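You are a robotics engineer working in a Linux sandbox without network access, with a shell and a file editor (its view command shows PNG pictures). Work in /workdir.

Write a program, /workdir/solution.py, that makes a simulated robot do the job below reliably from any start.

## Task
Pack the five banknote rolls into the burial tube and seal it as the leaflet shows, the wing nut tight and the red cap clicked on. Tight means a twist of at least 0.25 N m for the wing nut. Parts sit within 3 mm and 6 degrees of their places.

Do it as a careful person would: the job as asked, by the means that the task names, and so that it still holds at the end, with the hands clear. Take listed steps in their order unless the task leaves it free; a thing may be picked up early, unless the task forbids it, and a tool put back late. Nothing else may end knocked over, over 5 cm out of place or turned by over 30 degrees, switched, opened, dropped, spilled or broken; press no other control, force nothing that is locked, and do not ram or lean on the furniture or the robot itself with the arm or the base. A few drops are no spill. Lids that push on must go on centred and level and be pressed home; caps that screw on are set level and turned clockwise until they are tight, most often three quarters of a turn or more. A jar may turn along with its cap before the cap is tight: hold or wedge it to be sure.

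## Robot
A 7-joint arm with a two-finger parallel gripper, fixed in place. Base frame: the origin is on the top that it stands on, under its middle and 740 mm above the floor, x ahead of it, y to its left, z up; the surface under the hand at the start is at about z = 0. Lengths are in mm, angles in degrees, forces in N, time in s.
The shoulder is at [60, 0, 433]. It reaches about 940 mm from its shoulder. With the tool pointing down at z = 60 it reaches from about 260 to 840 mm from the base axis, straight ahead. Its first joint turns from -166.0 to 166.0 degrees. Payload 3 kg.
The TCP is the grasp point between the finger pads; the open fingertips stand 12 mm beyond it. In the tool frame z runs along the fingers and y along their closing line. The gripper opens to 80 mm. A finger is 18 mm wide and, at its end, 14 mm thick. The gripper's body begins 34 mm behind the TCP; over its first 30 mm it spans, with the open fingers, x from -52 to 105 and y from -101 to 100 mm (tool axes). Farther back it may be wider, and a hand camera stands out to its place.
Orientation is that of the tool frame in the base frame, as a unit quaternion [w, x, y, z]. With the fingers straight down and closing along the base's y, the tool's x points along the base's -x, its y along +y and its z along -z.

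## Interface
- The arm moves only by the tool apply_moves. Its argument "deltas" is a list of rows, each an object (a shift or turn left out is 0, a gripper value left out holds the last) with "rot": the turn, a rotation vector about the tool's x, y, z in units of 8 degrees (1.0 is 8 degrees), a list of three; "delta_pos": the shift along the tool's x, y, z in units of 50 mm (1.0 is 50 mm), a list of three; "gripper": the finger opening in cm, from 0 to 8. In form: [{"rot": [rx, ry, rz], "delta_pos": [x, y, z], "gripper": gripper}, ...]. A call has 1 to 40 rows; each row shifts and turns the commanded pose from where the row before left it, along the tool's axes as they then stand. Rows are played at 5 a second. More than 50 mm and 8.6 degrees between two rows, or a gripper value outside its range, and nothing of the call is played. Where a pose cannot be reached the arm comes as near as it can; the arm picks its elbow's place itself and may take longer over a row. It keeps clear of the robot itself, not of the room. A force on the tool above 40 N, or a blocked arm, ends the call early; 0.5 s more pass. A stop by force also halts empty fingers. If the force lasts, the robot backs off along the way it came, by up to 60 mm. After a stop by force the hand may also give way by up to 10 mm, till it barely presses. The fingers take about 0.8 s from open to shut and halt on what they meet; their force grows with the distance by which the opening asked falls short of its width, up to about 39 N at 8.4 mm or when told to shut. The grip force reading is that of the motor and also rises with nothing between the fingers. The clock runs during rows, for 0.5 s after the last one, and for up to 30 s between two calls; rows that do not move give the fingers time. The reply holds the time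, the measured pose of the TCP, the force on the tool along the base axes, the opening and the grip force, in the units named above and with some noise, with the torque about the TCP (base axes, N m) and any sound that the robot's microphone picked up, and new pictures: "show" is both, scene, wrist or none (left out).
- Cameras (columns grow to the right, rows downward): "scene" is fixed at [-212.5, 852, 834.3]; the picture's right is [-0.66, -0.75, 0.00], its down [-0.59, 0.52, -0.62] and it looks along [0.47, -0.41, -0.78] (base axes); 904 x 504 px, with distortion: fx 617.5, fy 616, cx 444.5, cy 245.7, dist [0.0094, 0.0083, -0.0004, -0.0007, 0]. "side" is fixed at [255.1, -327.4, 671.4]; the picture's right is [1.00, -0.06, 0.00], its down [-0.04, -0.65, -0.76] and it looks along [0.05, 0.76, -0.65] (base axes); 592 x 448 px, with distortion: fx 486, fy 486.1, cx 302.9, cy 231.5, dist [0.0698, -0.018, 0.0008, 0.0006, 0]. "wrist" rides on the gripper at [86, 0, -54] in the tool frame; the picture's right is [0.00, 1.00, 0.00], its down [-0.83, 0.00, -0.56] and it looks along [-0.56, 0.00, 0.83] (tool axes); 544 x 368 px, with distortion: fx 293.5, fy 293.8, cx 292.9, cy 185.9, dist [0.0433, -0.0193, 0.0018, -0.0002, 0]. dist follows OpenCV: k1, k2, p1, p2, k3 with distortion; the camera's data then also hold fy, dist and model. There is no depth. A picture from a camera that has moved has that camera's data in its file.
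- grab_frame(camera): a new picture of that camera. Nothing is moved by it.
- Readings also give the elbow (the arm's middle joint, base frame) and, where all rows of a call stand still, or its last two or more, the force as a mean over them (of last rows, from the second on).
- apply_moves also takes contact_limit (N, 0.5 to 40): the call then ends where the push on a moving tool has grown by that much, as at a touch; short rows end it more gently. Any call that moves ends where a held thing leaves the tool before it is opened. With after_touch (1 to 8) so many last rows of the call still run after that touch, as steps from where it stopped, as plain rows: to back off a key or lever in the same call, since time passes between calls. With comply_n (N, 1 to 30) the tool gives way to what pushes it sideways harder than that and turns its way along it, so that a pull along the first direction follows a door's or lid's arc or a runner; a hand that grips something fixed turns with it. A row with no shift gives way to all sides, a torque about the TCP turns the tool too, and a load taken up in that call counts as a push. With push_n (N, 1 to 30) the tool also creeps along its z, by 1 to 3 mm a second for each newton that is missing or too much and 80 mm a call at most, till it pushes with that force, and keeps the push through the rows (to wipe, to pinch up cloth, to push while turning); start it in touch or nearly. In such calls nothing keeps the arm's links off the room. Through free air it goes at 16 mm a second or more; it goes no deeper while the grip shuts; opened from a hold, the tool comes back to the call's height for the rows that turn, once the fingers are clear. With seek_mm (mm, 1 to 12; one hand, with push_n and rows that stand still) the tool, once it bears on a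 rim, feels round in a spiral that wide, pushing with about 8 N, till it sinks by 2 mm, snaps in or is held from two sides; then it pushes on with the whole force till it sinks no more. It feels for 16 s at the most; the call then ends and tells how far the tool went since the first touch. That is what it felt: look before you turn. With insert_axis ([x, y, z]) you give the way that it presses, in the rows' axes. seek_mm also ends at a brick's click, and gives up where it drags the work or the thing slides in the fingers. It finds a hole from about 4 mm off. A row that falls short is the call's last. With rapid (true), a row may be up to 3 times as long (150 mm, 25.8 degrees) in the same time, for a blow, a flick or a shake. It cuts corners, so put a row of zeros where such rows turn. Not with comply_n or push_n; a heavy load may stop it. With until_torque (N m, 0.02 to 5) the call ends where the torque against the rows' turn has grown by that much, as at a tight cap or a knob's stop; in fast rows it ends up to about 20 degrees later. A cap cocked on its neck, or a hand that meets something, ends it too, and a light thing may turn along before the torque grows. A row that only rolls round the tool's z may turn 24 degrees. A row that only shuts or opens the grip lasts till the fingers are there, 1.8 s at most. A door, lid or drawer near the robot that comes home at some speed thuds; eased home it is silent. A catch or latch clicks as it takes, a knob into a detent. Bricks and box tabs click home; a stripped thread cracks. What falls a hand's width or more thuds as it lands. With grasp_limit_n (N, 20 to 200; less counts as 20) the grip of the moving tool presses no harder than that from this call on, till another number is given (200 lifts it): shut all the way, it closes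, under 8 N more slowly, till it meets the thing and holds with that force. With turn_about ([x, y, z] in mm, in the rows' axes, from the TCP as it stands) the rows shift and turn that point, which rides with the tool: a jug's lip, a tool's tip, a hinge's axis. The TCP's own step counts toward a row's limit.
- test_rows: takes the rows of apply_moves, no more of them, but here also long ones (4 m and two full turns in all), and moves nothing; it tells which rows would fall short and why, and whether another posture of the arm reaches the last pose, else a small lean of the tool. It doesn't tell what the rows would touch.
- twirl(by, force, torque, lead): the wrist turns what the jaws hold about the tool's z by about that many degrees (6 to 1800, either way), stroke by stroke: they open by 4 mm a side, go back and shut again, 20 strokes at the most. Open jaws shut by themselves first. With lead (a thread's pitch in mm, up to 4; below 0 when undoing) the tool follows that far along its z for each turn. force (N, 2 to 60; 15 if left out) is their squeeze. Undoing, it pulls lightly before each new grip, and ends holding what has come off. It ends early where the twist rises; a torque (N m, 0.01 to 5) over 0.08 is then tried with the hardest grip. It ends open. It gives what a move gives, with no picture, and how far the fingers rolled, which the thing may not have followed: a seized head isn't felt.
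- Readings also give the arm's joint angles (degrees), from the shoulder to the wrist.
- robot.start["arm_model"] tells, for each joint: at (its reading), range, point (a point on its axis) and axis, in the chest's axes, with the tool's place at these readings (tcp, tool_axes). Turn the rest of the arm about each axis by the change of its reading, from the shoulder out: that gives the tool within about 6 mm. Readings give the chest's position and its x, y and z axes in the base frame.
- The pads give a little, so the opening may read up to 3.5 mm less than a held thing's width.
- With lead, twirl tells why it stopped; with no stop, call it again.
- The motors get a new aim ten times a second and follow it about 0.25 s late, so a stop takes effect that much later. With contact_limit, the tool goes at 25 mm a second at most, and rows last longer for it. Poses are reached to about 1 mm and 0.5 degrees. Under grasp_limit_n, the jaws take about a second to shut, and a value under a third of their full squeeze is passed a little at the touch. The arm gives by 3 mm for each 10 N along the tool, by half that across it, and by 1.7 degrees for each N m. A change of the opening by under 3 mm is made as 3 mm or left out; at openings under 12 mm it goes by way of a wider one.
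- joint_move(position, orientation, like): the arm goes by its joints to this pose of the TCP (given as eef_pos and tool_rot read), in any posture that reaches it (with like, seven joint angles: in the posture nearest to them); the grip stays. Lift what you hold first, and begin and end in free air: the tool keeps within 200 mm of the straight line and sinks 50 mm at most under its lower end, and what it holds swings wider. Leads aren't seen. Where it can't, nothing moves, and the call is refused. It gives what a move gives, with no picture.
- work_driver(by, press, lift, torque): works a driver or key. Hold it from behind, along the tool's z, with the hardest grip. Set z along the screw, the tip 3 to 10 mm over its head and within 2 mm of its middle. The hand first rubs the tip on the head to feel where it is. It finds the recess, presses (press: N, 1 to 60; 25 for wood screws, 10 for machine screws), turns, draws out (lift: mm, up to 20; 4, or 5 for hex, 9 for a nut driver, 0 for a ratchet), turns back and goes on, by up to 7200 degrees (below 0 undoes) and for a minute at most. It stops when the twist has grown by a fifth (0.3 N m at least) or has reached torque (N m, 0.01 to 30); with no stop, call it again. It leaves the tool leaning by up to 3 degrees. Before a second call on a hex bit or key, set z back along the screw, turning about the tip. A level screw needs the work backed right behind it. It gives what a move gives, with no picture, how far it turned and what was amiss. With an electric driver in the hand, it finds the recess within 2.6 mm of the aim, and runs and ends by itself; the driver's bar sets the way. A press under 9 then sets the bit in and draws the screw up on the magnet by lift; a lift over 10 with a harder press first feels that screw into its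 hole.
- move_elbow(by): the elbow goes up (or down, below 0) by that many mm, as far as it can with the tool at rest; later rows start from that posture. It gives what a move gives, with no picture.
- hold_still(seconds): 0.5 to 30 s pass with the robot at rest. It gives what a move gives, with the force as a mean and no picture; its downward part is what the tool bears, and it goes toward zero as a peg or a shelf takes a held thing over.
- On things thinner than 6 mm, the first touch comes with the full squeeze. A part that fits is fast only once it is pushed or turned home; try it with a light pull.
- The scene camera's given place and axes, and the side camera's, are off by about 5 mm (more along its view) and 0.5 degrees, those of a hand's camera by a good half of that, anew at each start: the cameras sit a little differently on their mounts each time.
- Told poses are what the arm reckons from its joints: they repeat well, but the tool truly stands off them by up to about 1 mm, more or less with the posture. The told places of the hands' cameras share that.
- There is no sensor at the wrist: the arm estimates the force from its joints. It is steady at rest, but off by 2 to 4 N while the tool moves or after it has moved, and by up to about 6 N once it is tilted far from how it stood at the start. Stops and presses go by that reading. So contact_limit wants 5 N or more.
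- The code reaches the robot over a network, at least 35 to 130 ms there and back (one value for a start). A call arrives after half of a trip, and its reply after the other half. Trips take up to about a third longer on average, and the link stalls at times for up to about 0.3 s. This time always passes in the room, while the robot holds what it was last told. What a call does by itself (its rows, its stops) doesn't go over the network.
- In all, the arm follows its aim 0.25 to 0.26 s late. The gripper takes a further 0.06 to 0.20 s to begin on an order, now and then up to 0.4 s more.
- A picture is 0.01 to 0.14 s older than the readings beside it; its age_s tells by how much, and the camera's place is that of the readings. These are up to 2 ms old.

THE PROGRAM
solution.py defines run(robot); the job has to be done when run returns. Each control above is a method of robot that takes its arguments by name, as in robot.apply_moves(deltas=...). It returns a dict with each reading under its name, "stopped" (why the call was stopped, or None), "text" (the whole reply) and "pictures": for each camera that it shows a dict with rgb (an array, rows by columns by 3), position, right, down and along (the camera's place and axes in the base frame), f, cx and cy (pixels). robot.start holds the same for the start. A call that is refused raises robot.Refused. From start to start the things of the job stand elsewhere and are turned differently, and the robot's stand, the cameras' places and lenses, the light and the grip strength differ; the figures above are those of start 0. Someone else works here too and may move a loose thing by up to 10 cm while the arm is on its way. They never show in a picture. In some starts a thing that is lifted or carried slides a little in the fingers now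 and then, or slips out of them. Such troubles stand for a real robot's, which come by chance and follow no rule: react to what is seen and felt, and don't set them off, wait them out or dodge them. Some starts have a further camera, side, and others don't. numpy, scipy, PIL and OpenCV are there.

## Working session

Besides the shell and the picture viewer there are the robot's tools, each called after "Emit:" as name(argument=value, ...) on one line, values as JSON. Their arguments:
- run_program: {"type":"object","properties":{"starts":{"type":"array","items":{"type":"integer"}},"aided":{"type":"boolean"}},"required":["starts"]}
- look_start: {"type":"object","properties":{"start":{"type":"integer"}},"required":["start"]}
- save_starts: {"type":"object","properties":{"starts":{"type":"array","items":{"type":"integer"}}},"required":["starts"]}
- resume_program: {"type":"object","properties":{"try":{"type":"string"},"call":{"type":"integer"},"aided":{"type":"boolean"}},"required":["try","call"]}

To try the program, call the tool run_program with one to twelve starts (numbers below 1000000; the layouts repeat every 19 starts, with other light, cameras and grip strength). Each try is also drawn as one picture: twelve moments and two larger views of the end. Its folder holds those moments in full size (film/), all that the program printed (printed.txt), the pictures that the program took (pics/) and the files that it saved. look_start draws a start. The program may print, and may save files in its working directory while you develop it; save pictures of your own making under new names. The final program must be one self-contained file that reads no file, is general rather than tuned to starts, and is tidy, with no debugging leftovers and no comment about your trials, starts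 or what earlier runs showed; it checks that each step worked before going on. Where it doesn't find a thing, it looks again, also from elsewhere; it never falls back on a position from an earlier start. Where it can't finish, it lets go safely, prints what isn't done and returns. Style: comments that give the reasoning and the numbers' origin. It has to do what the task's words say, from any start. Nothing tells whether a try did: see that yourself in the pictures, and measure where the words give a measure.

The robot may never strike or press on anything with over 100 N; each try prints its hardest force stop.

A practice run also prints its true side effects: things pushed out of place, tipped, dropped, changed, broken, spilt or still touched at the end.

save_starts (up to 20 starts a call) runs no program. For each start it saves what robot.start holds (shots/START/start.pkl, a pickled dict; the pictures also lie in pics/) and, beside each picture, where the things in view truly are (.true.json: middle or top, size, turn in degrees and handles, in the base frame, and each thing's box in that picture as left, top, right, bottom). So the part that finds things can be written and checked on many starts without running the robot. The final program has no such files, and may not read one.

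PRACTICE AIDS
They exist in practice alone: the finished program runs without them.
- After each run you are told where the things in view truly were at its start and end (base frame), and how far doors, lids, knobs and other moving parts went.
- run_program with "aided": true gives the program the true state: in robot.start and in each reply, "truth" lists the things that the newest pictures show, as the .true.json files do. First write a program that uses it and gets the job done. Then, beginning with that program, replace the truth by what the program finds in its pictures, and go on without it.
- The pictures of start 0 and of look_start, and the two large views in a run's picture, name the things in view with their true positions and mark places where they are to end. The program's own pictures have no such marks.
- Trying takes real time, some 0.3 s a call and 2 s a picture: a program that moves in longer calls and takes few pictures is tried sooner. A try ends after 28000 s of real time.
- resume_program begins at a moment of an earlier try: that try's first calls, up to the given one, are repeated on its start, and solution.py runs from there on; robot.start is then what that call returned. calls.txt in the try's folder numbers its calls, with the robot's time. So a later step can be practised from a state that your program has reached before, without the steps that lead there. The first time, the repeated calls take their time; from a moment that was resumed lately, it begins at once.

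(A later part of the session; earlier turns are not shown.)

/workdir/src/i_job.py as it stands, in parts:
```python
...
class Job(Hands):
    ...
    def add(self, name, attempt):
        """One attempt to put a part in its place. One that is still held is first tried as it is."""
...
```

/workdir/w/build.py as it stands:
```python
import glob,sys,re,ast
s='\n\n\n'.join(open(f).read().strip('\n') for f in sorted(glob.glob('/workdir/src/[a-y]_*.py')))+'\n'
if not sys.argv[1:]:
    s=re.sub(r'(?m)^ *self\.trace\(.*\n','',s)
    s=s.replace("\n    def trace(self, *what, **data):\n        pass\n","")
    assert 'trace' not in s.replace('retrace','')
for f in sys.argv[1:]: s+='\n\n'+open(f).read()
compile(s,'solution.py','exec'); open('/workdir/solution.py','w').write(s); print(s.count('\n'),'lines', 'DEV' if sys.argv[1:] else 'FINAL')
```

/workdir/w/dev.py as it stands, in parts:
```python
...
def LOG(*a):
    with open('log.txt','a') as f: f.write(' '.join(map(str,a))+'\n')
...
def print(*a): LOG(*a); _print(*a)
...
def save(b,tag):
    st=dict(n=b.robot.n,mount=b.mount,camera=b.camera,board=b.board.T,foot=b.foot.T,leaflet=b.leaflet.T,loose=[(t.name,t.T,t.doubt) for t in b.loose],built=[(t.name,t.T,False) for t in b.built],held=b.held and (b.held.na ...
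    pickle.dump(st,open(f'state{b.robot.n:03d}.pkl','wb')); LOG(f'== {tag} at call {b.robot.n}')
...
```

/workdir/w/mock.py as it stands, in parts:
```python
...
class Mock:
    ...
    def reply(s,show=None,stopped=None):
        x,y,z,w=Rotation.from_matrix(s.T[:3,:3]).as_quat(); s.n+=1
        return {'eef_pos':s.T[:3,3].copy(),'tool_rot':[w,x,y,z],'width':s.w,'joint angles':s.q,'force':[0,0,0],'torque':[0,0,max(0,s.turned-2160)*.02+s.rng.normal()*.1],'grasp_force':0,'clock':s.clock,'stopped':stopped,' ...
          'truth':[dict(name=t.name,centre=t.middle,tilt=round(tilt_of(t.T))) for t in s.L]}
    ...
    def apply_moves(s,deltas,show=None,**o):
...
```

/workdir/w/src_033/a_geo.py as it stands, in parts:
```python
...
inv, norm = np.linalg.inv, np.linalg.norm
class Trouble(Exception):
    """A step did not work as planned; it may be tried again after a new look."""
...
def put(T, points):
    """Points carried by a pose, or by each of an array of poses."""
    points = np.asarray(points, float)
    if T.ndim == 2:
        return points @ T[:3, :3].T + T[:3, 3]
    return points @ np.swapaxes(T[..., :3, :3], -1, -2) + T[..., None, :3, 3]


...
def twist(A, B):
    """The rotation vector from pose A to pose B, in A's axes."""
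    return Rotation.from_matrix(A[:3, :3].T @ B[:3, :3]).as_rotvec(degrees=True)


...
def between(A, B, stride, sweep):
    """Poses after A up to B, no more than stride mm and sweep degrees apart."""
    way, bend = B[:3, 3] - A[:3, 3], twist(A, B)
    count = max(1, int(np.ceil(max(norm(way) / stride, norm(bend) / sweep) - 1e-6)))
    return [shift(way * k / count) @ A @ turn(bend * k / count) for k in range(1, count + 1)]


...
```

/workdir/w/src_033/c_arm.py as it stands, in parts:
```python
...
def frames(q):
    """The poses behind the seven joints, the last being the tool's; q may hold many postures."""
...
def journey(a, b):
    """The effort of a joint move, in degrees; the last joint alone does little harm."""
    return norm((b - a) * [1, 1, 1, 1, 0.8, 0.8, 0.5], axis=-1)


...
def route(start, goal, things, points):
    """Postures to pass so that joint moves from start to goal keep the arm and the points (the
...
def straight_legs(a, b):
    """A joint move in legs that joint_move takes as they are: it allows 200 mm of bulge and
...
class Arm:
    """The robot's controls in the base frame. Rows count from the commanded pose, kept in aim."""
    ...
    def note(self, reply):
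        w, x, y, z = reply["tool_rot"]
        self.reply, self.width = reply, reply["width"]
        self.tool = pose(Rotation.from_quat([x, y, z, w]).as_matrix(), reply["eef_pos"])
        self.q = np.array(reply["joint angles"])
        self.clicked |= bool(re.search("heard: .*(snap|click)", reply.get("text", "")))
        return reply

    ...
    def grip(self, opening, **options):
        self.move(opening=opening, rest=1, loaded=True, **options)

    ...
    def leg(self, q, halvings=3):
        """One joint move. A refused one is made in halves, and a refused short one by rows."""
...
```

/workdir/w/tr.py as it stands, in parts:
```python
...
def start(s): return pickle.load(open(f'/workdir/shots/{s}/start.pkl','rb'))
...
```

View /workdir/w/m.png

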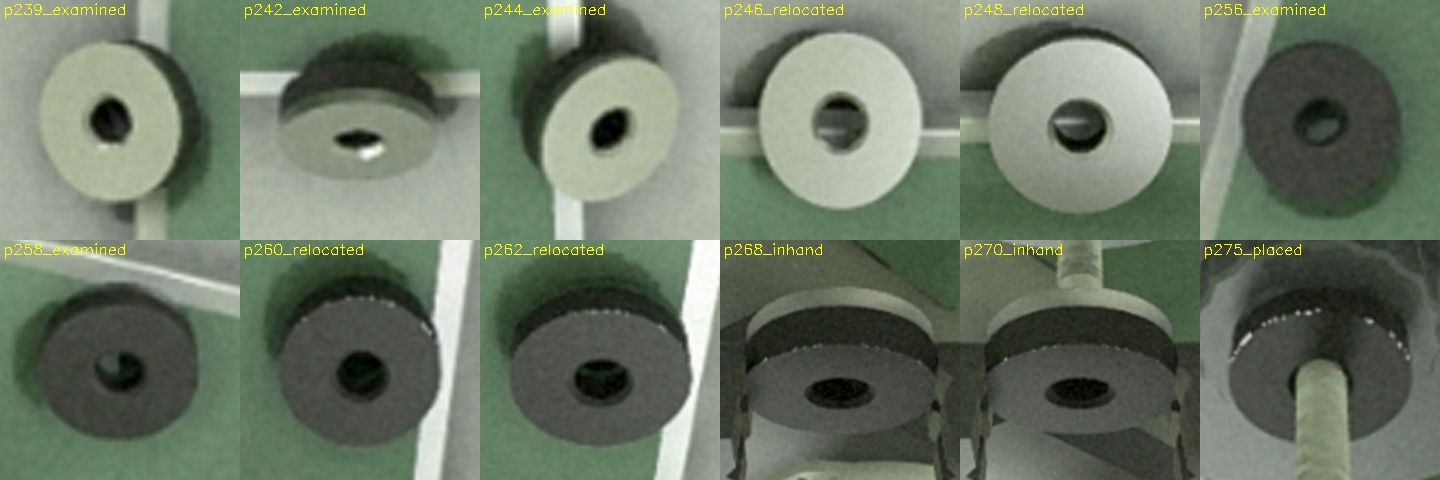

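```bash
cd /workdir && cat > w/drop.py <<'EOF'
# practice-only harness: lets go of parts while they are carried
class D: rng=None; left={}; pending=None; job=None; watch=None
PLAN=lambda rng: ({'ring':1,'puck':1,'carrier':1,'roll':4,'pipe':1,'lid':1,'washer':1,'nut':1,'cap':1} if rng.random()<.6 else {'pipe':1,'lid':2,'washer':2,'nut':2,'cap':2})
LIFT=0.3
def _release(job,path,k,why):
    a=job.arm; path=[a.aim]+path
    rows=[{"rot":(twist(A,B)/8).round(6).tolist(),"delta_pos":(put(inv(A),B[:3,3])/50).round(6).tolist()} for A,B in zip(path,path[1:])]+[{},{}]
    rows[k]["gripper"]=min(8,(job.hold.width+10)/10)
    r=a.note(job.robot.apply_moves(deltas=rows[:40])); a.aim=a.tool
    a.grip(0); D.watch=job.held.name; D.seen=set()
    print(f"DROP {job.held.name} {why} #{job.robot.n} at {a.tool[:3,3].round()}")
    raise Trouble("let go on purpose")
_glide=Arm.glide
def _g(self,*t,**o):
    job=D.job
    if job and job.held and o.get('loaded') and o.get('speed')==120 and len(t)==2 and D.left.get(job.held.name,0)>0 and (job.held.name!='roll' or D.rng.random()<.5):
        D.left[job.held.name]-=1
        if D.rng.random()<LIFT:
            path=between(self.aim,t[0][0],8,8); path+=between(path[-1],t[1],24,8)
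            k=int(D.rng.integers(2,len(path))); _release(job,path[:k+4],k,'in lift')
        D.pending=D.rng.uniform(.1,1)
    return _glide(self,*t,**o)
Arm.glide=_g
_travel=Arm.travel
def _t(self,goal,things,points):
    f,D.pending=D.pending,None
    if f is None or not D.job.held: return _travel(self,goal,things,points)
    way=[self.q]+list(route(self.q,goal,things,points)); L=np.cumsum([0]+[journey(a,b) for a,b in zip(way,way[1:])])
    k=min(int(np.searchsorted(L,f*L[-1])),len(way)-1); u=(f*L[-1]-L[k-1])/(L[k]-L[k-1]); q=way[k-1]+u*(way[k]-way[k-1])
    for stop in way[1:k]+[q]:
        for x in straight_legs(self.q,stop): self.leg(x)
    n=max(1,int(np.abs(way[k]-q).max()/7)); path=[self.aim]
    for x in np.linspace(q,way[k],n+1)[1:5]: path+=between(path[-1],frames(x)[6],49,8.4)
    _release(D.job,path[1:],0,f'in travel {f:.2f}')
Arm.travel=_t
_init=Job.__init__
def _i(self,robot):
    _init(self,robot); D.job=self
    D.rng=np.random.default_rng(int(abs(robot.start['pictures']['scene']['position'][0]*1000))+SEED); D.left=PLAN(D.rng)
Job.__init__=_i
SEED=0
_note=Arm.note
def _n(self,reply):
    for t in reply.get('truth') or []:
        key=(t['name'],tuple(int(c/4) for c in t['centre']))
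        if D.watch and t['name'].split()[-1]==D.watch and key not in D.seen and not D.job.held and len(D.seen)<7:
            D.seen.add(key); LOG('   TRUE',D.watch,t['centre'],'tilt',t['tilt'],'yaw',t['yaw'])
    return _note(self,reply)
Arm.note=_n
_persist2=Job.persist
def _p2(self,name,work):
    fails=[0]
    def w(attempt):
        if attempt>=D.quit+D.given.get(name,0)-D.left.get(name,0): raise KeyboardInterrupt
        return work(attempt)
    D.given=dict(D.left); D.quit=3
    try: _persist2(self,name,w)
    except KeyboardInterrupt: save(self,'gave up'); raise Trouble(f'gave up on the {name}')
    D.watch=None
Job.persist=_p2
_back=Job.back_off
def _b(self): _back(self); save(self,'backed off')
Job.back_off=_b
EOF
python3 w/build.py w/dev.py w/drop.py && cat w/mock.py | head -70
```

```text
2365 lines DEV
# kinematic stand-in for smoke tests: python3 w/mock.py START [dev files]
exec(open('/workdir/w/t9.py').read().split("if __name__")[0])
COL=dict(ring=(45,45,45),puck=(80,115,170),carrier=(150,150,130),roll=(190,142,100),pipe=(130,135,135),lid=(95,98,98),washer=(160,160,150),nut=(170,170,160),cap=(170,40,40))
@lru_cache(None)
def faces(shape):
    F=[]
    for s in shape.solids:
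        if isinstance(s,Tube):
            a=np.linspace(0,2*np.pi,29); o=np.c_[np.cos(a),np.sin(a),0*a]; C=lambda r,z:np.r_[s.at,z]+r*o
            zs=np.linspace(s.z0,s.z1,int((s.z1-s.z0)/25)+2)
            L=[C(s.bore,s.z0)]+[C(s.radius_at(z),z) for z in zs]+[C(s.bore,z) for z in zs[::-1]]
            for A,B in zip(L,L[1:]): F+=[[A[i],A[i+1],B[i+1],B[i]] for i in range(28)]
        else:
            h=ConvexHull(s.corners)
            for t,e in zip(h.simplices,h.equations):
                p=s.corners[t]; p=p if np.cross(p[1]-p[0],p[2]-p[0])@e[:3]>0 else p[::-1]; F.append([p[0],p[1],p[2],p[2]])
    return np.array(F)
class Mock:
    class Refused(Exception): pass
    def __init__(s,n):
        s.b=bench(n); s.start=tr.start(n); s.q=np.array(s.start['joint angles']); s.T=s.b.arm.tool.copy(); s.w=80.; s.held=None; s.clock=0; s.rng=np.random.default_rng(n); s.cam=s.b.camera; s.least=(9,''); s.n=0; s.slip=float(os.environ.get('SLIP',0)); s.turned=0
        s.L=s.b.loose; B=s.b.board.T
        for k in range(5-sum(t.name=='roll' for t in s.L)): s.L.append(Thing(SHAPES['roll'],B@shift([-110+55*(4-k),295,8])))
        for k,nm in enumerate(set(SHAPES)-{t.name for t in s.L}): s.L.append(Thing(SHAPES[nm],B@shift([-60+70*k,-265,8])))
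    def picture(s):
        p=dict(s.start['pictures']['wrist']); C=s.T@s.cam; p.update(position=C[:3,3],right=C[:3,0],down=C[:3,1],along=C[:3,2]); v=View(p); b=s.b
        im=np.full((368*2,544*2,3),(110,110,102),np.uint8); P=lambda x:((v.pixels(x)*2+.5).clip(-4000,4000)*8).astype(np.int32)
        def rect(hx,hy,z,x,c):
            g=put(b.board.T,np.concatenate([np.linspace(a,e,30) for a,e in rectangle(hx,hy,z,x)])); cv2.fillPoly(im,[P(g[(g-v.eye)@v.T[:3,2]>20])],c,8,3) if ((g-v.eye)@v.T[:3,2]>20).sum()>2 else 0
        rect(150,350,8,0,(150,150,140)); rect(144,344,8,0,(70,105,72)); rect(68.6,68.6,16,30,(180,180,165)); rect(60.8,60.8,16,30,(80,82,82))
        items=[(t,COL[t.name]) for t in s.L]+[(b.fittings,(170,170,160)),(Thing(Shape(FOOT.solids[1:]),b.foot.T) if not hasattr(s,'ft') else s.ft,(105,108,108)),(b.leaflet,(200,200,185))]; s.ft=items[-2][0]
        items.append((Thing(Shape(fingers(s.w)),s.T),(70,70,70)))
        F=np.concatenate([put(t.T,faces(t.shape)) for t,c in items]); c=np.concatenate([np.tile(c,(len(faces(t.shape)),1)) for t,c in items])
        N=unit(np.cross(F[:,2]-F[:,0],F[:,3]-F[:,1])); M=F.mean(1); k=((N*(v.eye-M)).sum(1)>0)&(((F-v.eye)@v.T[:3,2]).min(1)>15)
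        F,c,N,M=F[k],c[k],N[k],M[k]; c=c*(.65+.35*N@unit(np.array([.3,.4,1.])))[:,None]*(1+.002*M[:,2:].clip(0,60)); U=P(F)
        for i in np.argsort(-F[:,:,2].max(1)*-3-norm(M-v.eye,axis=1)): cv2.fillConvexPoly(im,U[i],c[i].tolist(),8,3)
        p['rgb']=(blur(cv2.resize(im,None,fx=.5,fy=.5,interpolation=cv2.INTER_AREA).astype(np.float32),.6)+s.rng.normal(0,1.5,(368,544,3))).clip(0,255).astype(np.uint8); return p
    def reply(s,show=None,stopped=None):
        x,y,z,w=Rotation.from_matrix(s.T[:3,:3]).as_quat(); s.n+=1
        return {'eef_pos':s.T[:3,3].copy(),'tool_rot':[w,x,y,z],'width':s.w,'joint angles':s.q,'force':[0,0,0],'torque':[0,0,max(0,s.turned-2160)*.02+s.rng.normal()*.1],'grasp_force':0,'clock':s.clock,'stopped':stopped,'text':'','pictures':{'wrist':s.picture()} if show else {},
          'truth':[dict(name=t.name,centre=t.middle,tilt=round(tilt_of(t.T))) for t in s.L]}
    def go(s,T,q):
        s.T,s.q=T,q
        if s.held is not None: s.L[s.held[0]]=Thing(s.L[s.held[0]].shape,T@s.held[1])
        b=s.b; fixed=[b.table,b.board,b.frame,b.fittings,b.walls,b.foot,b.leaflet,STAND]
        g=min(gap(put(T,HAND_BODY),fixed+s.L,far=5),gap(put(T,finger_points(round(s.w))),fixed,far=5),arm_gap(q,fixed)+8)
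        if g<0.3 and s.least[1]!=s.n: print(f'  !! call {s.n+1} gap {g:.1f}'); s.least=(g,s.n)
    def drop(s):
        i=s.held[0]; t=s.L[i]; s.held=None; b=s.b; off=t.T[:2,3]-b.foot.T[:2,3]; R=t.T[:3,:3]; R=swing(R[:,2],Z)[:3,:3]@R if tilt_of(t.T)<40 else R
        if norm(off)<3: s.L[i]=Thing(t.shape,pose(R,put(b.foot.T,Z*(SEATS[t.name]-(t.name=='nut')*min(7.5,s.turned/288)))))
        elif t.name=='roll' and norm(t.middle[:2]-b.foot.T[:2,3])<40: s.L[i]=Thing(t.shape,pose(np.eye(3),np.r_[t.middle[:2],50]))
        else: t=Thing(t.shape,pose(R,t.T[:3,3])); s.L[i]=t.moved(shift(Z*(b.level(t.middle)-t.skin[:,2].min())))
    def apply_moves(s,deltas,show=None,**o):
        assert 1<=len(deltas)<=40
        for r in deltas:
            s.clock+=.2
            if 'gripper' in r:
                w=r['gripper']*10; assert 0<=w<=80
                if s.held is not None and w>s.w: s.drop()
                if s.held is None:
                    ys=np.arange(-s.w/2,s.w/2+.1,.25); G=np.array([(x,y,z) for y in ys for x in(-6,0,6) for z in(-1,4,9,11)]); old=s.w; s.w=w
                    for i,t in enumerate(s.L):
                        k=t.shape.distance(put(inv(t.T)@s.T,G))<0
                        if k.any() and np.ptp(G[k,1])>w+1: s.w=float(np.ptp(G[k,1])); s.held=(i,shift([0,-(G[k,1].max()+G[k,1].min())/2,0])@inv(s.T)@t.T)
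            d=np.array(r.get('delta_pos',[0,0,0]))*50; a=np.array(r.get('rot',[0,0,0]))*8; assert norm(d)<=50 and (norm(a)<=8.6 or norm(a[:2])+norm(d)<.5 and norm(a)<=24),(d,a)
            T=s.T@shift(d)@turn(a)
            if s.held is not None and 'contact_limit' in o and put(T@s.held[1],s.L[s.held[0]].shape.skin)[:,2].min()<s.b.level(T[:3,3])-.3: return s.reply(show,'contact')
            if 'contact_limit' in o and s.w<1 and T[2,3]<213.9: return s.reply(show,'contact')
            s.go(T,follow(s.q[None],[T])[0,-1])
            if s.held is not None and s.L[s.held[0]].name=='nut' and norm(d)<.5 and a[2]>1:
```

Emit:
run_program(starts=[200,201,202,203,204,205,206,207,208,209,210,211], aided=true)

```text
start 200: the program ran to its end; ended at 821 s after 448 calls; force stops 0; side effects: none; picture: runs/034_start200/film.png
truly, at the start (base frame, mm): seal ring middle [458.0, -91.0, 17.0], turned -135.0 degrees; drying puck middle [247.0, -79.0, 15.0], turned -154.0 degrees; roll carrier middle [361.0, 21.0, 32.0], turned -135.0 degrees; orange banknote roll middle [681.0, 22.0, 12.0], turned 134.0 degrees; orange banknote roll middle [532.0, 49.0, 41.0], turned -78.0 degrees; orange banknote roll middle [598.0, 29.0, 41.0], turned 97.0 degrees; orange banknote roll middle [593.0, 106.0, 12.0], turned -44.0 degrees; orange banknote roll middle [470.0, 152.0, 41.0], turned 124.0 degrees; drain pipe middle [232.0, -317.0, 63.0], turned -135.0 degrees; tube lid middle [117.0, -223.0, 24.0], turned -135.0 degrees; sealing washer middle [134.0, -458.0, 13.0], turned -147.0 degrees; wing nut middle [-24.0, -297.0, 19.0], turned 8.0 degrees; rod cap middle [60.0, -373.0, 16.0], turned 163.0 degrees; burial tube leaflet middle [483.0, -341.0,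 133.0], turned -135.0 degrees; tube foot middle [317.0, -175.0, 101.0], turned -135.0 degrees; green parts board middle [296.0, -154.0, 8.0], turned -135.0 degrees
truly, at the end (base frame, mm): seal ring middle [316.0, -175.0, 21.0], turned 162.0 degrees; drying puck middle [316.0, -175.0, 39.0], turned 162.0 degrees; roll carrier middle [316.0, -175.0, 70.0], turned -134.0 degrees; orange banknote roll middle [342.0, -200.0, 83.0], turned -123.0 degrees; orange banknote roll middle [310.0, -141.0, 83.0], turned -42.0 degrees; orange banknote roll middle [301.0, -207.0, 83.0], turned 23.0 degrees; orange banknote roll middle [348.0, -159.0, 83.0], turned 71.0 degrees; orange banknote roll middle [282.0, -170.0, 83.0], turned 0.0 degrees; drain pipe middle [316.0, -175.0, 79.0], turned -130.0 degrees; tube lid middle [402.0, -266.0, 32.0], turned 178.0 degrees; sealing washer middle [134.0, -458.0, 13.0], turned -147.0 degrees; wing nut middle [-24.0, -297.0, 19.0], turned 8.0 degrees; rod cap middle [61.0, -371.0, 16.0], turned 73.0 degrees; tube foot middle [316.0, -175.0, 101.0], turned -135.0 degrees; green parts board middle [296.0, -154.0, 8.0], turned -135.0 degrees; burial tube leaflet middle [491.0, -349.0, 133.0], turned -135.0 degrees
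   #205 SOUND ['heard: thud']
DROP pipe in lift #206 at [ 269. -276.  242.]
Trouble with the pipe: let go on purpose.
   #238 SOUND ['heard: thud']
DROP lid in lift #239 at [ 118. -225.  168.]
Trouble with the lid: let go on purpose.
DROP lid in travel 0.94 #257 at [ 391. -228.  248.]
Trouble with the lid: let go on purpose.
The lid is not on the table; it may have got to its place after all.
The lid is not yet as it should be.
The lid is not on the table; it may have got to its place after all.
The lid is not yet as it should be.
The lid is not on the table; it may have got to its place after all.
The lid is not yet as it should be.
Stopped: gave up on the lid. Not done: put the lid on, put the washer on, put the nut on, tighten the nut, put the cap on, click the cap home.

start 201: the program ran to its end; ended at 754 s after 385 calls; force stops 0; side effects: none; picture: runs/034_start201/film.png
truly, at the start (base frame, mm): seal ring middle [388.0, 160.0, 17.0], turned -90.0 degrees; drying puck middle [218.0, 70.0, 15.0], turned -90.0 degrees; roll carrier middle [240.0, 170.0, 32.0], turned -90.0 degrees; orange banknote roll middle [405.0, 346.0, 41.0], turned -45.0 degrees; orange banknote roll middle [277.0, 340.0, 41.0], turned -144.0 degrees; orange banknote roll middle [323.0, 327.0, 41.0], turned -176.0 degrees; orange banknote roll middle [512.0, 259.0, 12.0], turned 90.0 degrees; orange banknote roll middle [244.0, 395.0, 12.0], turned 178.0 degrees; drain pipe middle [388.0, -160.0, 63.0], turned -90.0 degrees; tube lid middle [240.0, -175.0, 24.0], turned -90.0 degrees; sealing washer middle [207.0, -297.0, 13.0], turned -179.0 degrees; wing nut middle [370.0, -327.0, 19.0], turned 2.0 degrees; rod cap middle [186.0, -336.0, 16.0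], turned 24.0 degrees; tube foot middle [348.0, 0.0, 101.0], turned -90.0 degrees
truly, at the end (base frame, mm): seal ring middle [347.0, 0.0, 21.0], turned -130.0 degrees; drying puck middle [347.0, 0.0, 39.0], turned -99.0 degrees; roll carrier middle [347.0, 0.0, 70.0], turned -81.0 degrees; orange banknote roll middle [316.0, 16.0, 83.0], turned 11.0 degrees; orange banknote roll middle [363.0, -31.0, 83.0], turned 156.0 degrees; orange banknote roll middle [322.0, -24.0, 83.0], turned 59.0 degrees; orange banknote roll middle [381.0, 6.0, 83.0], turned -153.0 degrees; orange banknote roll middle [352.0, 35.0, 83.0], turned 5.0 degrees; drain pipe middle [472.0, -623.0, 55.0], turned -93.0 degrees; tube lid middle [240.0, -175.0, 24.0], turned -90.0 degrees; sealing washer middle [207.0, -297.0, 13.0], turned -179.0 degrees; wing nut middle [377.0, -324.0, 19.0], turned -73.0 degrees; rod cap middle [186.0, -337.0, 15.0], turned -65.0 degrees; tube foot middle [347.0, 0.0, 101.0], turned -90.0 degrees; burial tube leaflet middle [588.0, 0.0, 133.0], turned -90.0 degrees; green parts board middle [318.0, 0.0, 8.0], turned -90.0 degrees
DROP pipe in travel 0.76 #214 at [412. -80. 321.]
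Trouble with the pipe: let go on purpose.
The pipe is not on the table; it may have got to its place after all.
The pipe is not yet as it should be.
The pipe is not on the table; it may have got to its place after all.
The pipe is not yet as it should be.
The pipe is not on the table; it may have got to its place after all.
The pipe is not yet as it should be.
Stopped: gave up on the pipe. Not done: put the pipe on, put the lid on, put the washer on, put the nut on, tighten the nut, put the cap on, click the cap home.

start 202: the program ran to its end; ended at 1053 s after 499 calls; force stops 0; side effects: tube lid was dropped, not set down; tube pipe was dropped, not set down; picture: runs/034_start202/film.png
truly, at the start (base frame, mm): seal ring middle [388.0, 160.0, 17.0], turned -90.0 degrees; drying puck middle [218.0, 70.0, 15.0], turned -90.0 degrees; roll carrier middle [240.0, 170.0, 32.0], turned -90.0 degrees; orange banknote roll middle [208.0, 296.0, 41.0], turned 88.0 degrees; orange banknote roll middle [286.0, 394.0, 12.0], turned 0.0 degrees; orange banknote roll middle [342.0, 318.0, 41.0], turned -40.0 degrees; orange banknote roll middle [196.0, 344.0, 41.0], turned 3.0 degrees; orange banknote roll middle [440.0, 342.0, 41.0], turned -27.0 degrees; drain pipe middle [388.0, -160.0, 63.0], turned -90.0 degrees; tube lid middle [240.0, -175.0, 24.0], turned -90.0 degrees; sealing washer middle [413.0, -295.0, 13.0], turned -90.0 degrees; wing nut middle [393.0, -349.0, 19.0], turned -113.0 degrees; rod cap middle [480.0, -265.0, 7.0], turned 0.0 degrees; burial tube leaflet middle [582.0, 17.0, 133.0], turned -89.0 degrees; tube foot middle [348.0, 0.0, 101.0], turned -90.0 degrees; green parts board middle [318.0, 0.0, 8.0], turned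 -90.0 degrees
truly, at the end (base frame, mm): seal ring middle [347.0, 1.0, 21.0], turned -160.0 degrees; drying puck middle [348.0, 0.0, 39.0], turned -115.0 degrees; roll carrier middle [348.0, 0.0, 70.0], turned -90.0 degrees; orange banknote roll middle [320.0, -20.0, 83.0], turned -57.0 degrees; orange banknote roll middle [383.0, 0.0, 83.0], turned 114.0 degrees; orange banknote roll middle [359.0, 34.0, 83.0], turned -81.0 degrees; orange banknote roll middle [320.0, 21.0, 83.0], turned 37.0 degrees; orange banknote roll middle [359.0, -33.0, 83.0], turned -92.0 degrees; drain pipe middle [347.0, 1.0, 79.0], turned -58.0 degrees; tube lid middle [348.0, 0.0, 140.0], turned -73.0 degrees; sealing washer middle [348.0, 1.0, 161.0], turned 47.0 degrees; wing nut middle [422.0, -77.0, 19.0], turned -107.0 degrees; rod cap middle [480.0, -265.0, 7.0], turned 0.0 degrees; burial tube leaflet middle [582.0, 17.0, 133.0], turned -89.0 degrees; tube foot middle [348.0, 0.0, 101.0], turned -90.0 degrees; green parts board middle [318.0, 0.0, 8.0], turned -90.0 degrees
Trouble with the roll: the hand did not arrive (stopped in row 5: the held thing left the tool; the commanded pose is now the measured one).
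   #222 SOUND ['heard: thud']
DROP pipe in travel 0.24 #223 at [424.  68. 321.]
Trouble with the pipe: let go on purpose.
DROP lid in travel 0.62 #258 at [437. -16. 246.]
Trouble with the lid: let go on purpose.
DROP lid in travel 0.32 #275 at [426. -46. 247.]
Trouble with the lid: let go on purpose.
The lid is not on the table; it may have got to its place after all.
The lid is not yet as it should be.
   #391 SOUND ['heard: thud']
DROP washer in travel 0.32 #392 at [393.  -8. 230.]
Trouble with the washer: let go on purpose.
DROP washer in travel 0.53 #421 at [392.  -8. 229.]
Trouble with the washer: let go on purpose.
DROP nut in lift #460 at [ 395. -349.  132.]
Trouble with the nut: let go on purpose.
   #476 SOUND ['heard: thud']
DROP nut in travel 0.77 #477 at [402. -15. 233.]
Trouble with the nut: let go on purpose.
Trouble with the nut: the hand finds no way to put the nut in its place.
Trouble with the nut: the hand finds no way to put the nut in its place.
Trouble with the nut: the hand finds no way to put the nut in its place.
Stopped: gave up on the nut. Not done: put the nut on, tighten the nut, put the cap on, click the cap home.

start 203: the program ran to its end; ended at 636 s after 290 calls; force stops 0; side effects: none; picture: runs/034_start203/film.png
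truly, at the start (base frame, mm): seal ring middle [388.0, -40.0, 17.0], turned -90.0 degrees; drying puck middle [218.0, -130.0, 15.0], turned -90.0 degrees; roll carrier middle [240.0, -30.0, 32.0], turned -90.0 degrees; orange banknote roll middle [428.0, 95.0, 41.0], turned -90.0 degrees; orange banknote roll middle [398.0, 139.0, 41.0], turned -93.0 degrees; orange banknote roll middle [356.0, 196.0, 12.0], turned 179.0 degrees; orange banknote roll middle [307.0, 130.0, 41.0], turned 85.0 degrees; orange banknote roll middle [525.0, 63.0, 12.0], turned -80.0 degrees; drain pipe middle [388.0, -360.0, 63.0], turned -90.0 degrees; tube lid middle [240.0, -375.0, 24.0], turned -90.0 degrees; sealing washer middle [375.0, -539.0, 13.0], turned -90.0 degrees; wing nut middle [294.0, -528.0, 19.0], turned 148.0 degrees; rod cap middle [265.0, -595.0, 8.0], turned -52.0 degrees; tube foot middle [348.0, -200.0, 101.0], turned -90.0 degrees; green parts board middle [318.0, -200.0, 8.0], turned -90.0 degrees; burial tube leaflet middle [583.0, -200.0, 133.0], turned -90.0 degrees
truly, at the end (base frame, mm): seal ring middle [348.0, -199.0, 21.0], turned 139.0 degrees; drying puck middle [348.0, -201.0, 39.0], turned -145.0 degrees; roll carrier middle [394.0, -126.0, 45.0], turned -80.0 degrees; orange banknote roll middle [428.0, 95.0, 41.0], turned -90.0 degrees; orange banknote roll middle [398.0, 139.0, 41.0], turned -93.0 degrees; orange banknote roll middle [356.0, 196.0, 12.0], turned 179.0 degrees; orange banknote roll middle [307.0, 130.0, 41.0], turned 85.0 degrees; orange banknote roll middle [525.0, 63.0, 12.0], turned -80.0 degrees; drain pipe middle [388.0, -360.0, 63.0], turned -90.0 degrees; tube lid middle [240.0, -375.0, 24.0], turned -90.0 degrees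; sealing washer middle [375.0, -539.0, 13.0], turned -90.0 degrees; wing nut middle [294.0, -528.0, 19.0], turned 148.0 degrees; rod cap middle [265.0, -595.0, 8.0], turned -52.0 degrees; tube foot middle [348.0, -200.0, 101.0], turned -90.0 degrees; green parts board middle [318.0, -200.0, 8.0], turned -90.0 degrees; burial tube leaflet middle [583.0, -200.0, 133.0], turned -90.0 degrees
DROP ring in travel 0.60 #27 at [ 428. -129.  239.]
Trouble with the ring: let go on purpose.
   #61 SOUND ['heard: thud']
DROP puck in travel 0.31 #62 at [ 354. -218.  306.]
Trouble with the puck: let go on purpose.
   #109 SOUND ['heard: thud']
DROP carrier in travel 0.60 #110 at [ 397. -173.  334.]
Trouble with the carrier: let go on purpose.
Trouble with the carrier: the fingers met something on the way to the carrier.
The carrier is not on the table; it may have got to its place after all.
The carrier is not yet as it should be.
The carrier is not on the table; it may have got to its place after all.
The carrier is not yet as it should be.
Stopped: gave up on the carrier. Not done: put the carrier on, put the roll on, put the roll on, put the roll on, put the roll on, put the roll on, square the carrier, put the pipe on, put the lid on, put the washer on, put the nut on, tighten the nut, put the cap on, click the cap home.

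start 204: the program ran to its end; ended at 1179 s after 592 calls; force stops 0; side effects: none; picture: runs/034_start204/film.png
truly, at the start (base frame, mm): seal ring middle [388.0, 210.0, 17.0], turned -90.0 degrees; drying puck middle [218.0, 120.0, 15.0], turned -90.0 degrees; roll carrier middle [240.0, 220.0, 32.0], turned -90.0 degrees; orange banknote roll middle [115.0, 348.0, 12.0], turned 90.0 degrees; orange banknote roll middle [467.0, 295.0, 41.0], turned 12.0 degrees; orange banknote roll middle [346.0, 351.0, 41.0], turned 34.0 degrees; orange banknote roll middle [399.0, 382.0, 41.0], turned 80.0 degrees; orange banknote roll middle [285.0, 434.0, 12.0], turned -7.0 degrees; drain pipe middle [397.0, -97.0, 63.0], turned -17.0 degrees; tube lid middle [240.0, -125.0, 24.0], turned -90.0 degrees; sealing washer middle [267.0, -299.0, 13.0], turned -157.0 degrees; wing nut middle [402.0, -248.0, 19.0], turned 84.0 degrees; rod cap middle [454.0, -268.0, 15.0], turned -97.0 degrees; burial tube leaflet middle [583.0, 50.0, 133.0], turned -90.0 degrees; tube foot middle [348.0, 50.0, 101.0], turned -90.0 degrees; green parts board middle [318.0, 50.0, 8.0], turned -90.0 degrees
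truly, at the end (base frame, mm): seal ring middle [347.0, 49.0, 21.0], turned -174.0 degrees; drying puck middle [348.0, 49.0, 39.0], turned -84.0 degrees; roll carrier middle [347.0, 50.0, 70.0], turned -88.0 degrees; orange banknote roll middle [359.0, 18.0, 83.0], turned -77.0 degrees; orange banknote roll middle [317.0, 70.0, 83.0], turned 144.0 degrees; orange banknote roll middle [381.0, 52.0, 83.0], turned 41.0 degrees; orange banknote roll middle [319.0, 29.0, 83.0], turned -55.0 degrees; drain pipe middle [348.0, 50.0, 79.0], turned -3.0 degrees; tube lid middle [348.0, 50.0, 140.0], turned -25.0 degrees; sealing washer middle [398.0, -35.0, 13.0], turned -125.0 degrees; wing nut middle [402.0, -248.0, 19.0], turned 84.0 degrees; rod cap middle [454.0, -268.0, 16.0], turned -97.0 degrees; tube foot middle [347.0, 50.0, 101.0], turned -90.0 degrees; burial tube leaflet middle [583.0, 50.0, 133.0], turned -90.0 degrees; green parts board middle [318.0, 50.0, 8.0], turned -90.0 degrees
   #26 SOUND ['heard: thud']
DROP ring in travel 0.25 #27 at [363. 155. 238.]
Trouble with the ring: let go on purpose.
   #62 SOUND ['heard: thud']
DROP puck in travel 0.82 #63 at [395.  90. 234.]
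Trouble with the puck: let go on purpose.
DROP carrier in lift #103 at [243. 222. 180.]
Trouble with the carrier: let go on purpose.
   #136 SOUND ['heard: thud']
DROP roll in travel 0.60 #137 at [381.  80. 363.]
Trouble with the roll: let go on purpose.
DROP roll in lift #169 at [346. 352. 167.]
Trouble with the roll: let go on purpose.
   #202 SOUND ['heard: thud']
DROP roll in travel 0.64 #203 at [336.  59. 270.]
Trouble with the roll: let go on purpose.
   #236 SOUND ['heard: thud']
DROP roll in travel 0.19 #237 at [367. 155. 347.]
Trouble with the roll: let go on purpose.
Trouble with the roll: the roll is not where it was.
   #354 SOUND ['heard: thud']
Trouble with the roll: the arm was stopped on its way (the held thing left the tool; the commanded pose is now the measured one).
   #404 SOUND ['heard: thud']
Trouble with the roll: the roll is not where it was.
   #491 SOUND ['heard: thud']
DROP pipe in travel 0.20 #492 at [408.  46. 320.]
Trouble with the pipe: let go on purpose.
   #525 SOUND ['heard: thud']
DROP lid in travel 0.40 #526 at [439.  50. 247.]
Trouble with the lid: let go on purpose.
   #566 SOUND ['heard: thud']
DROP washer in travel 0.72 #567 at [394.  50. 230.]
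Trouble with the washer: let go on purpose.
Trouble with the washer: the hand finds no way to put the washer in its place.
Trouble with the washer: the hand finds no way to put the washer in its place.
Trouble with the washer: the hand finds no way to put the washer in its place.
Stopped: gave up on the washer. Not done: put the washer on, put the nut on, tighten the nut, put the cap on, click the cap home.

start 205: the program ran to its end; ended at 752 s after 386 calls; force stops 0; side effects: tube roll on the floor; picture: runs/034_start205/film.png
truly, at the start (base frame, mm): seal ring middle [388.0, 460.0, 17.0], turned -90.0 degrees; drying puck middle [218.0, 370.0, 15.0], turned -90.0 degrees; roll carrier middle [240.0, 470.0, 32.0], turned -90.0 degrees; orange banknote roll middle [524.0, 559.0, 12.0], turned -85.0 degrees; orange banknote roll middle [339.0, 618.0, 41.0], turned 91.0 degrees; orange banknote roll middle [437.0, 640.0, 41.0], turned -133.0 degrees; orange banknote roll middle [209.0, 641.0, 41.0], turned -139.0 degrees; orange banknote roll middle [278.0, 644.0, 41.0], turned 106.0 degrees; drain pipe middle [395.0, 114.0, 63.0], turned 93.0 degrees; tube lid middle [240.0, 125.0, 24.0], turned -90.0 degrees; sealing washer middle [447.0, -2.0, 13.0], turned -109.0 degrees; wing nut middle [283.0, -26.0, 19.0], turned 21.0 degrees; rod cap middle [405.0, -34.0, 16.0], turned -50.0 degrees; burial tube leaflet middle [582.0, 290.0, 133.0], turned -90.0 degrees; tube foot middle [348.0, 300.0, 101.0], turned -90.0 degrees; green parts board middle [318.0, 300.0, 8.0], turned -90.0 degrees
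truly, at the end (base frame, mm): seal ring middle [347.0, 300.0, 21.0], turned -83.0 degrees; drying puck middle [347.0, 300.0, 39.0], turned 35.0 degrees; roll carrier middle [347.0, 299.0, 70.0], turned -90.0 degrees; orange banknote roll middle [-61.0, 480.0, -728.0], turned 96.0 degrees; orange banknote roll middle [318.0, 278.0, 83.0], turned -179.0 degrees; orange banknote roll middle [382.0, 299.0, 83.0], turned 87.0 degrees; orange banknote roll middle [358.0, 266.0, 83.0], turned -18.0 degrees; orange banknote roll middle [318.0, 320.0, 83.0], turned -134.0 degrees; drain pipe middle [395.0, 114.0, 63.0], turned 93.0 degrees; tube lid middle [240.0, 125.0, 24.0], turned -90.0 degrees; sealing washer middle [447.0, -2.0, 13.0], turned -109.0 degrees; wing nut middle [283.0, -26.0, 19.0], turned 21.0 degrees; rod cap middle [406.0, -33.0, 15.0], turned 40.0 degrees; tube foot middle [347.0, 300.0, 101.0], turned -90.0 degrees; green parts board middle [318.0, 300.0, 8.0], turned -90.0 degrees; burial tube leaflet middle [582.0, 290.0, 133.0], turned -90.0 degrees
   #26 SOUND ['heard: thud']
DROP ring in travel 0.11 #27 at [310. 398. 238.]
Trouble with the ring: let go on purpose.
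   #62 SOUND ['heard: thud']
DROP puck in travel 0.44 #63 at [369. 358. 234.]
Trouble with the puck: let go on purpose.
   #98 SOUND ['heard: thud']
DROP carrier in travel 0.16 #99 at [405. 362. 260.]
Trouble with the carrier: let go on purpose.
DROP roll in lift #152 at [208. 637. 173.]
Trouble with the roll: let go on purpose.
   #256 SOUND ['heard: thud, thud']
DROP roll in travel 0.46 #257 at [304. 368. 215.]
Trouble with the roll: let go on purpose.
   #259 SOUND ['heard: thud, thud']
The roll is not on the table; it may have got to its place after all.
The roll is not yet as it should be.
The roll is not on the table; it may have got to its place after all.
The roll is not yet as it should be.
The roll is not on the table; it may have got to its place after all.
The roll is not yet as it should be.
Stopped: gave up on the roll. Not done: put the roll on, square the carrier, put the pipe on, put the lid on, put the washer on, put the nut on, tighten the nut, put the cap on, click the cap home.

start 206: the program ran to its end; ended at 903 s after 463 calls; force stops 0; side effects: none; picture: runs/034_start206/film.png
truly, at the start (base frame, mm): seal ring middle [388.0, 110.0, 17.0], turned -90.0 degrees; drying puck middle [218.0, 20.0, 15.0], turned -90.0 degrees; roll carrier middle [240.0, 120.0, 32.0], turned -90.0 degrees; orange banknote roll middle [461.0, 275.0, 41.0], turned 17.0 degrees; orange banknote roll middle [465.0, 229.0, 41.0], turned 133.0 degrees; orange banknote roll middle [331.0, 333.0, 12.0], turned 179.0 degrees; orange banknote roll middle [283.0, 338.0, 12.0], turned 178.0 degrees; orange banknote roll middle [206.0, 341.0, 12.0], turned 177.0 degrees; drain pipe middle [366.0, -183.0, 63.0], turned -90.0 degrees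; tube lid middle [240.0, -225.0, 24.0], turned -90.0 degrees; sealing washer middle [197.0, -411.0, 9.0], turned 156.0 degrees; wing nut middle [223.0, -356.0, 19.0], turned 15.0 degrees; rod cap middle [435.0, -395.0, 16.0], turned 26.0 degrees; burial tube leaflet middle [583.0, -50.0, 133.0], turned -90.0 degrees; tube foot middle [348.0, -50.0, 101.0], turned -90.0 degrees; green parts board middle [318.0, -50.0, 8.0], turned -90.0 degrees
truly, at the end (base frame, mm): seal ring middle [347.0, -50.0, 21.0], turned 172.0 degrees; drying puck middle [348.0, -50.0, 39.0], turned 51.0 degrees; roll carrier middle [348.0, -50.0, 70.0], turned -89.0 degrees; orange banknote roll middle [318.0, -29.0, 83.0], turned 39.0 degrees; orange banknote roll middle [320.0, -70.0, 83.0], turned -7.0 degrees; orange banknote roll middle [359.0, -82.0, 83.0], turned 74.0 degrees; orange banknote roll middle [382.0, -720.0, 12.0], turned 90.0 degrees; orange banknote roll middle [358.0, -15.0, 83.0], turned -6.0 degrees; drain pipe middle [364.0, -179.0, 63.0], turned -91.0 degrees; tube lid middle [240.0, -225.0, 24.0], turned -90.0 degrees; sealing washer middle [197.0, -411.0, 9.0], turned 156.0 degrees; wing nut middle [223.0, -356.0, 19.0], turned 15.0 degrees; rod cap middle [436.0, -394.0, 15.0], turned 10.0 degrees; tube foot middle [348.0, -50.0, 101.0], turned -90.0 degrees; green parts board middle [318.0, -50.0, 8.0], turned -90.0 degrees; burial tube leaflet middle [583.0, -50.0, 133.0], turned -90.0 degrees
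DROP ring in travel 0.37 #27 at [428.  20. 239.]
Trouble with the ring: let go on purpose.
DROP puck in lift #61 at [223.  23. 132.]
Trouble with the puck: let go on purpose.
Trouble with the puck: the puck is not where it was.
DROP carrier in lift #130 at [244. 122. 156.]
Trouble with the carrier: let go on purpose.
   #240 SOUND ['heard: thud']
DROP roll in travel 0.69 #241 at [ 396. -324.  298.]
Trouble with the roll: let go on purpose.
   #278 SOUND ['heard: thud']
DROP roll in travel 0.23 #279 at [362. -84. 267.]
The roll is not yet as it should be.
One place was not looked at: no clear way for the arm.
One place was not looked at: no clear way for the arm.
The roll is not on the table; it may have got to its place after all.
The roll is not yet as it should be.
Trouble with the roll: the hand did not arrive (None).
The roll is not on the table; it may have got to its place after all.
The roll is not yet as it should be.
Stopped: gave up on the roll. Not done: put the roll on, square the carrier, put the pipe on, put the lid on, put the washer on, put the nut on, tighten the nut, put the cap on, click the cap home.

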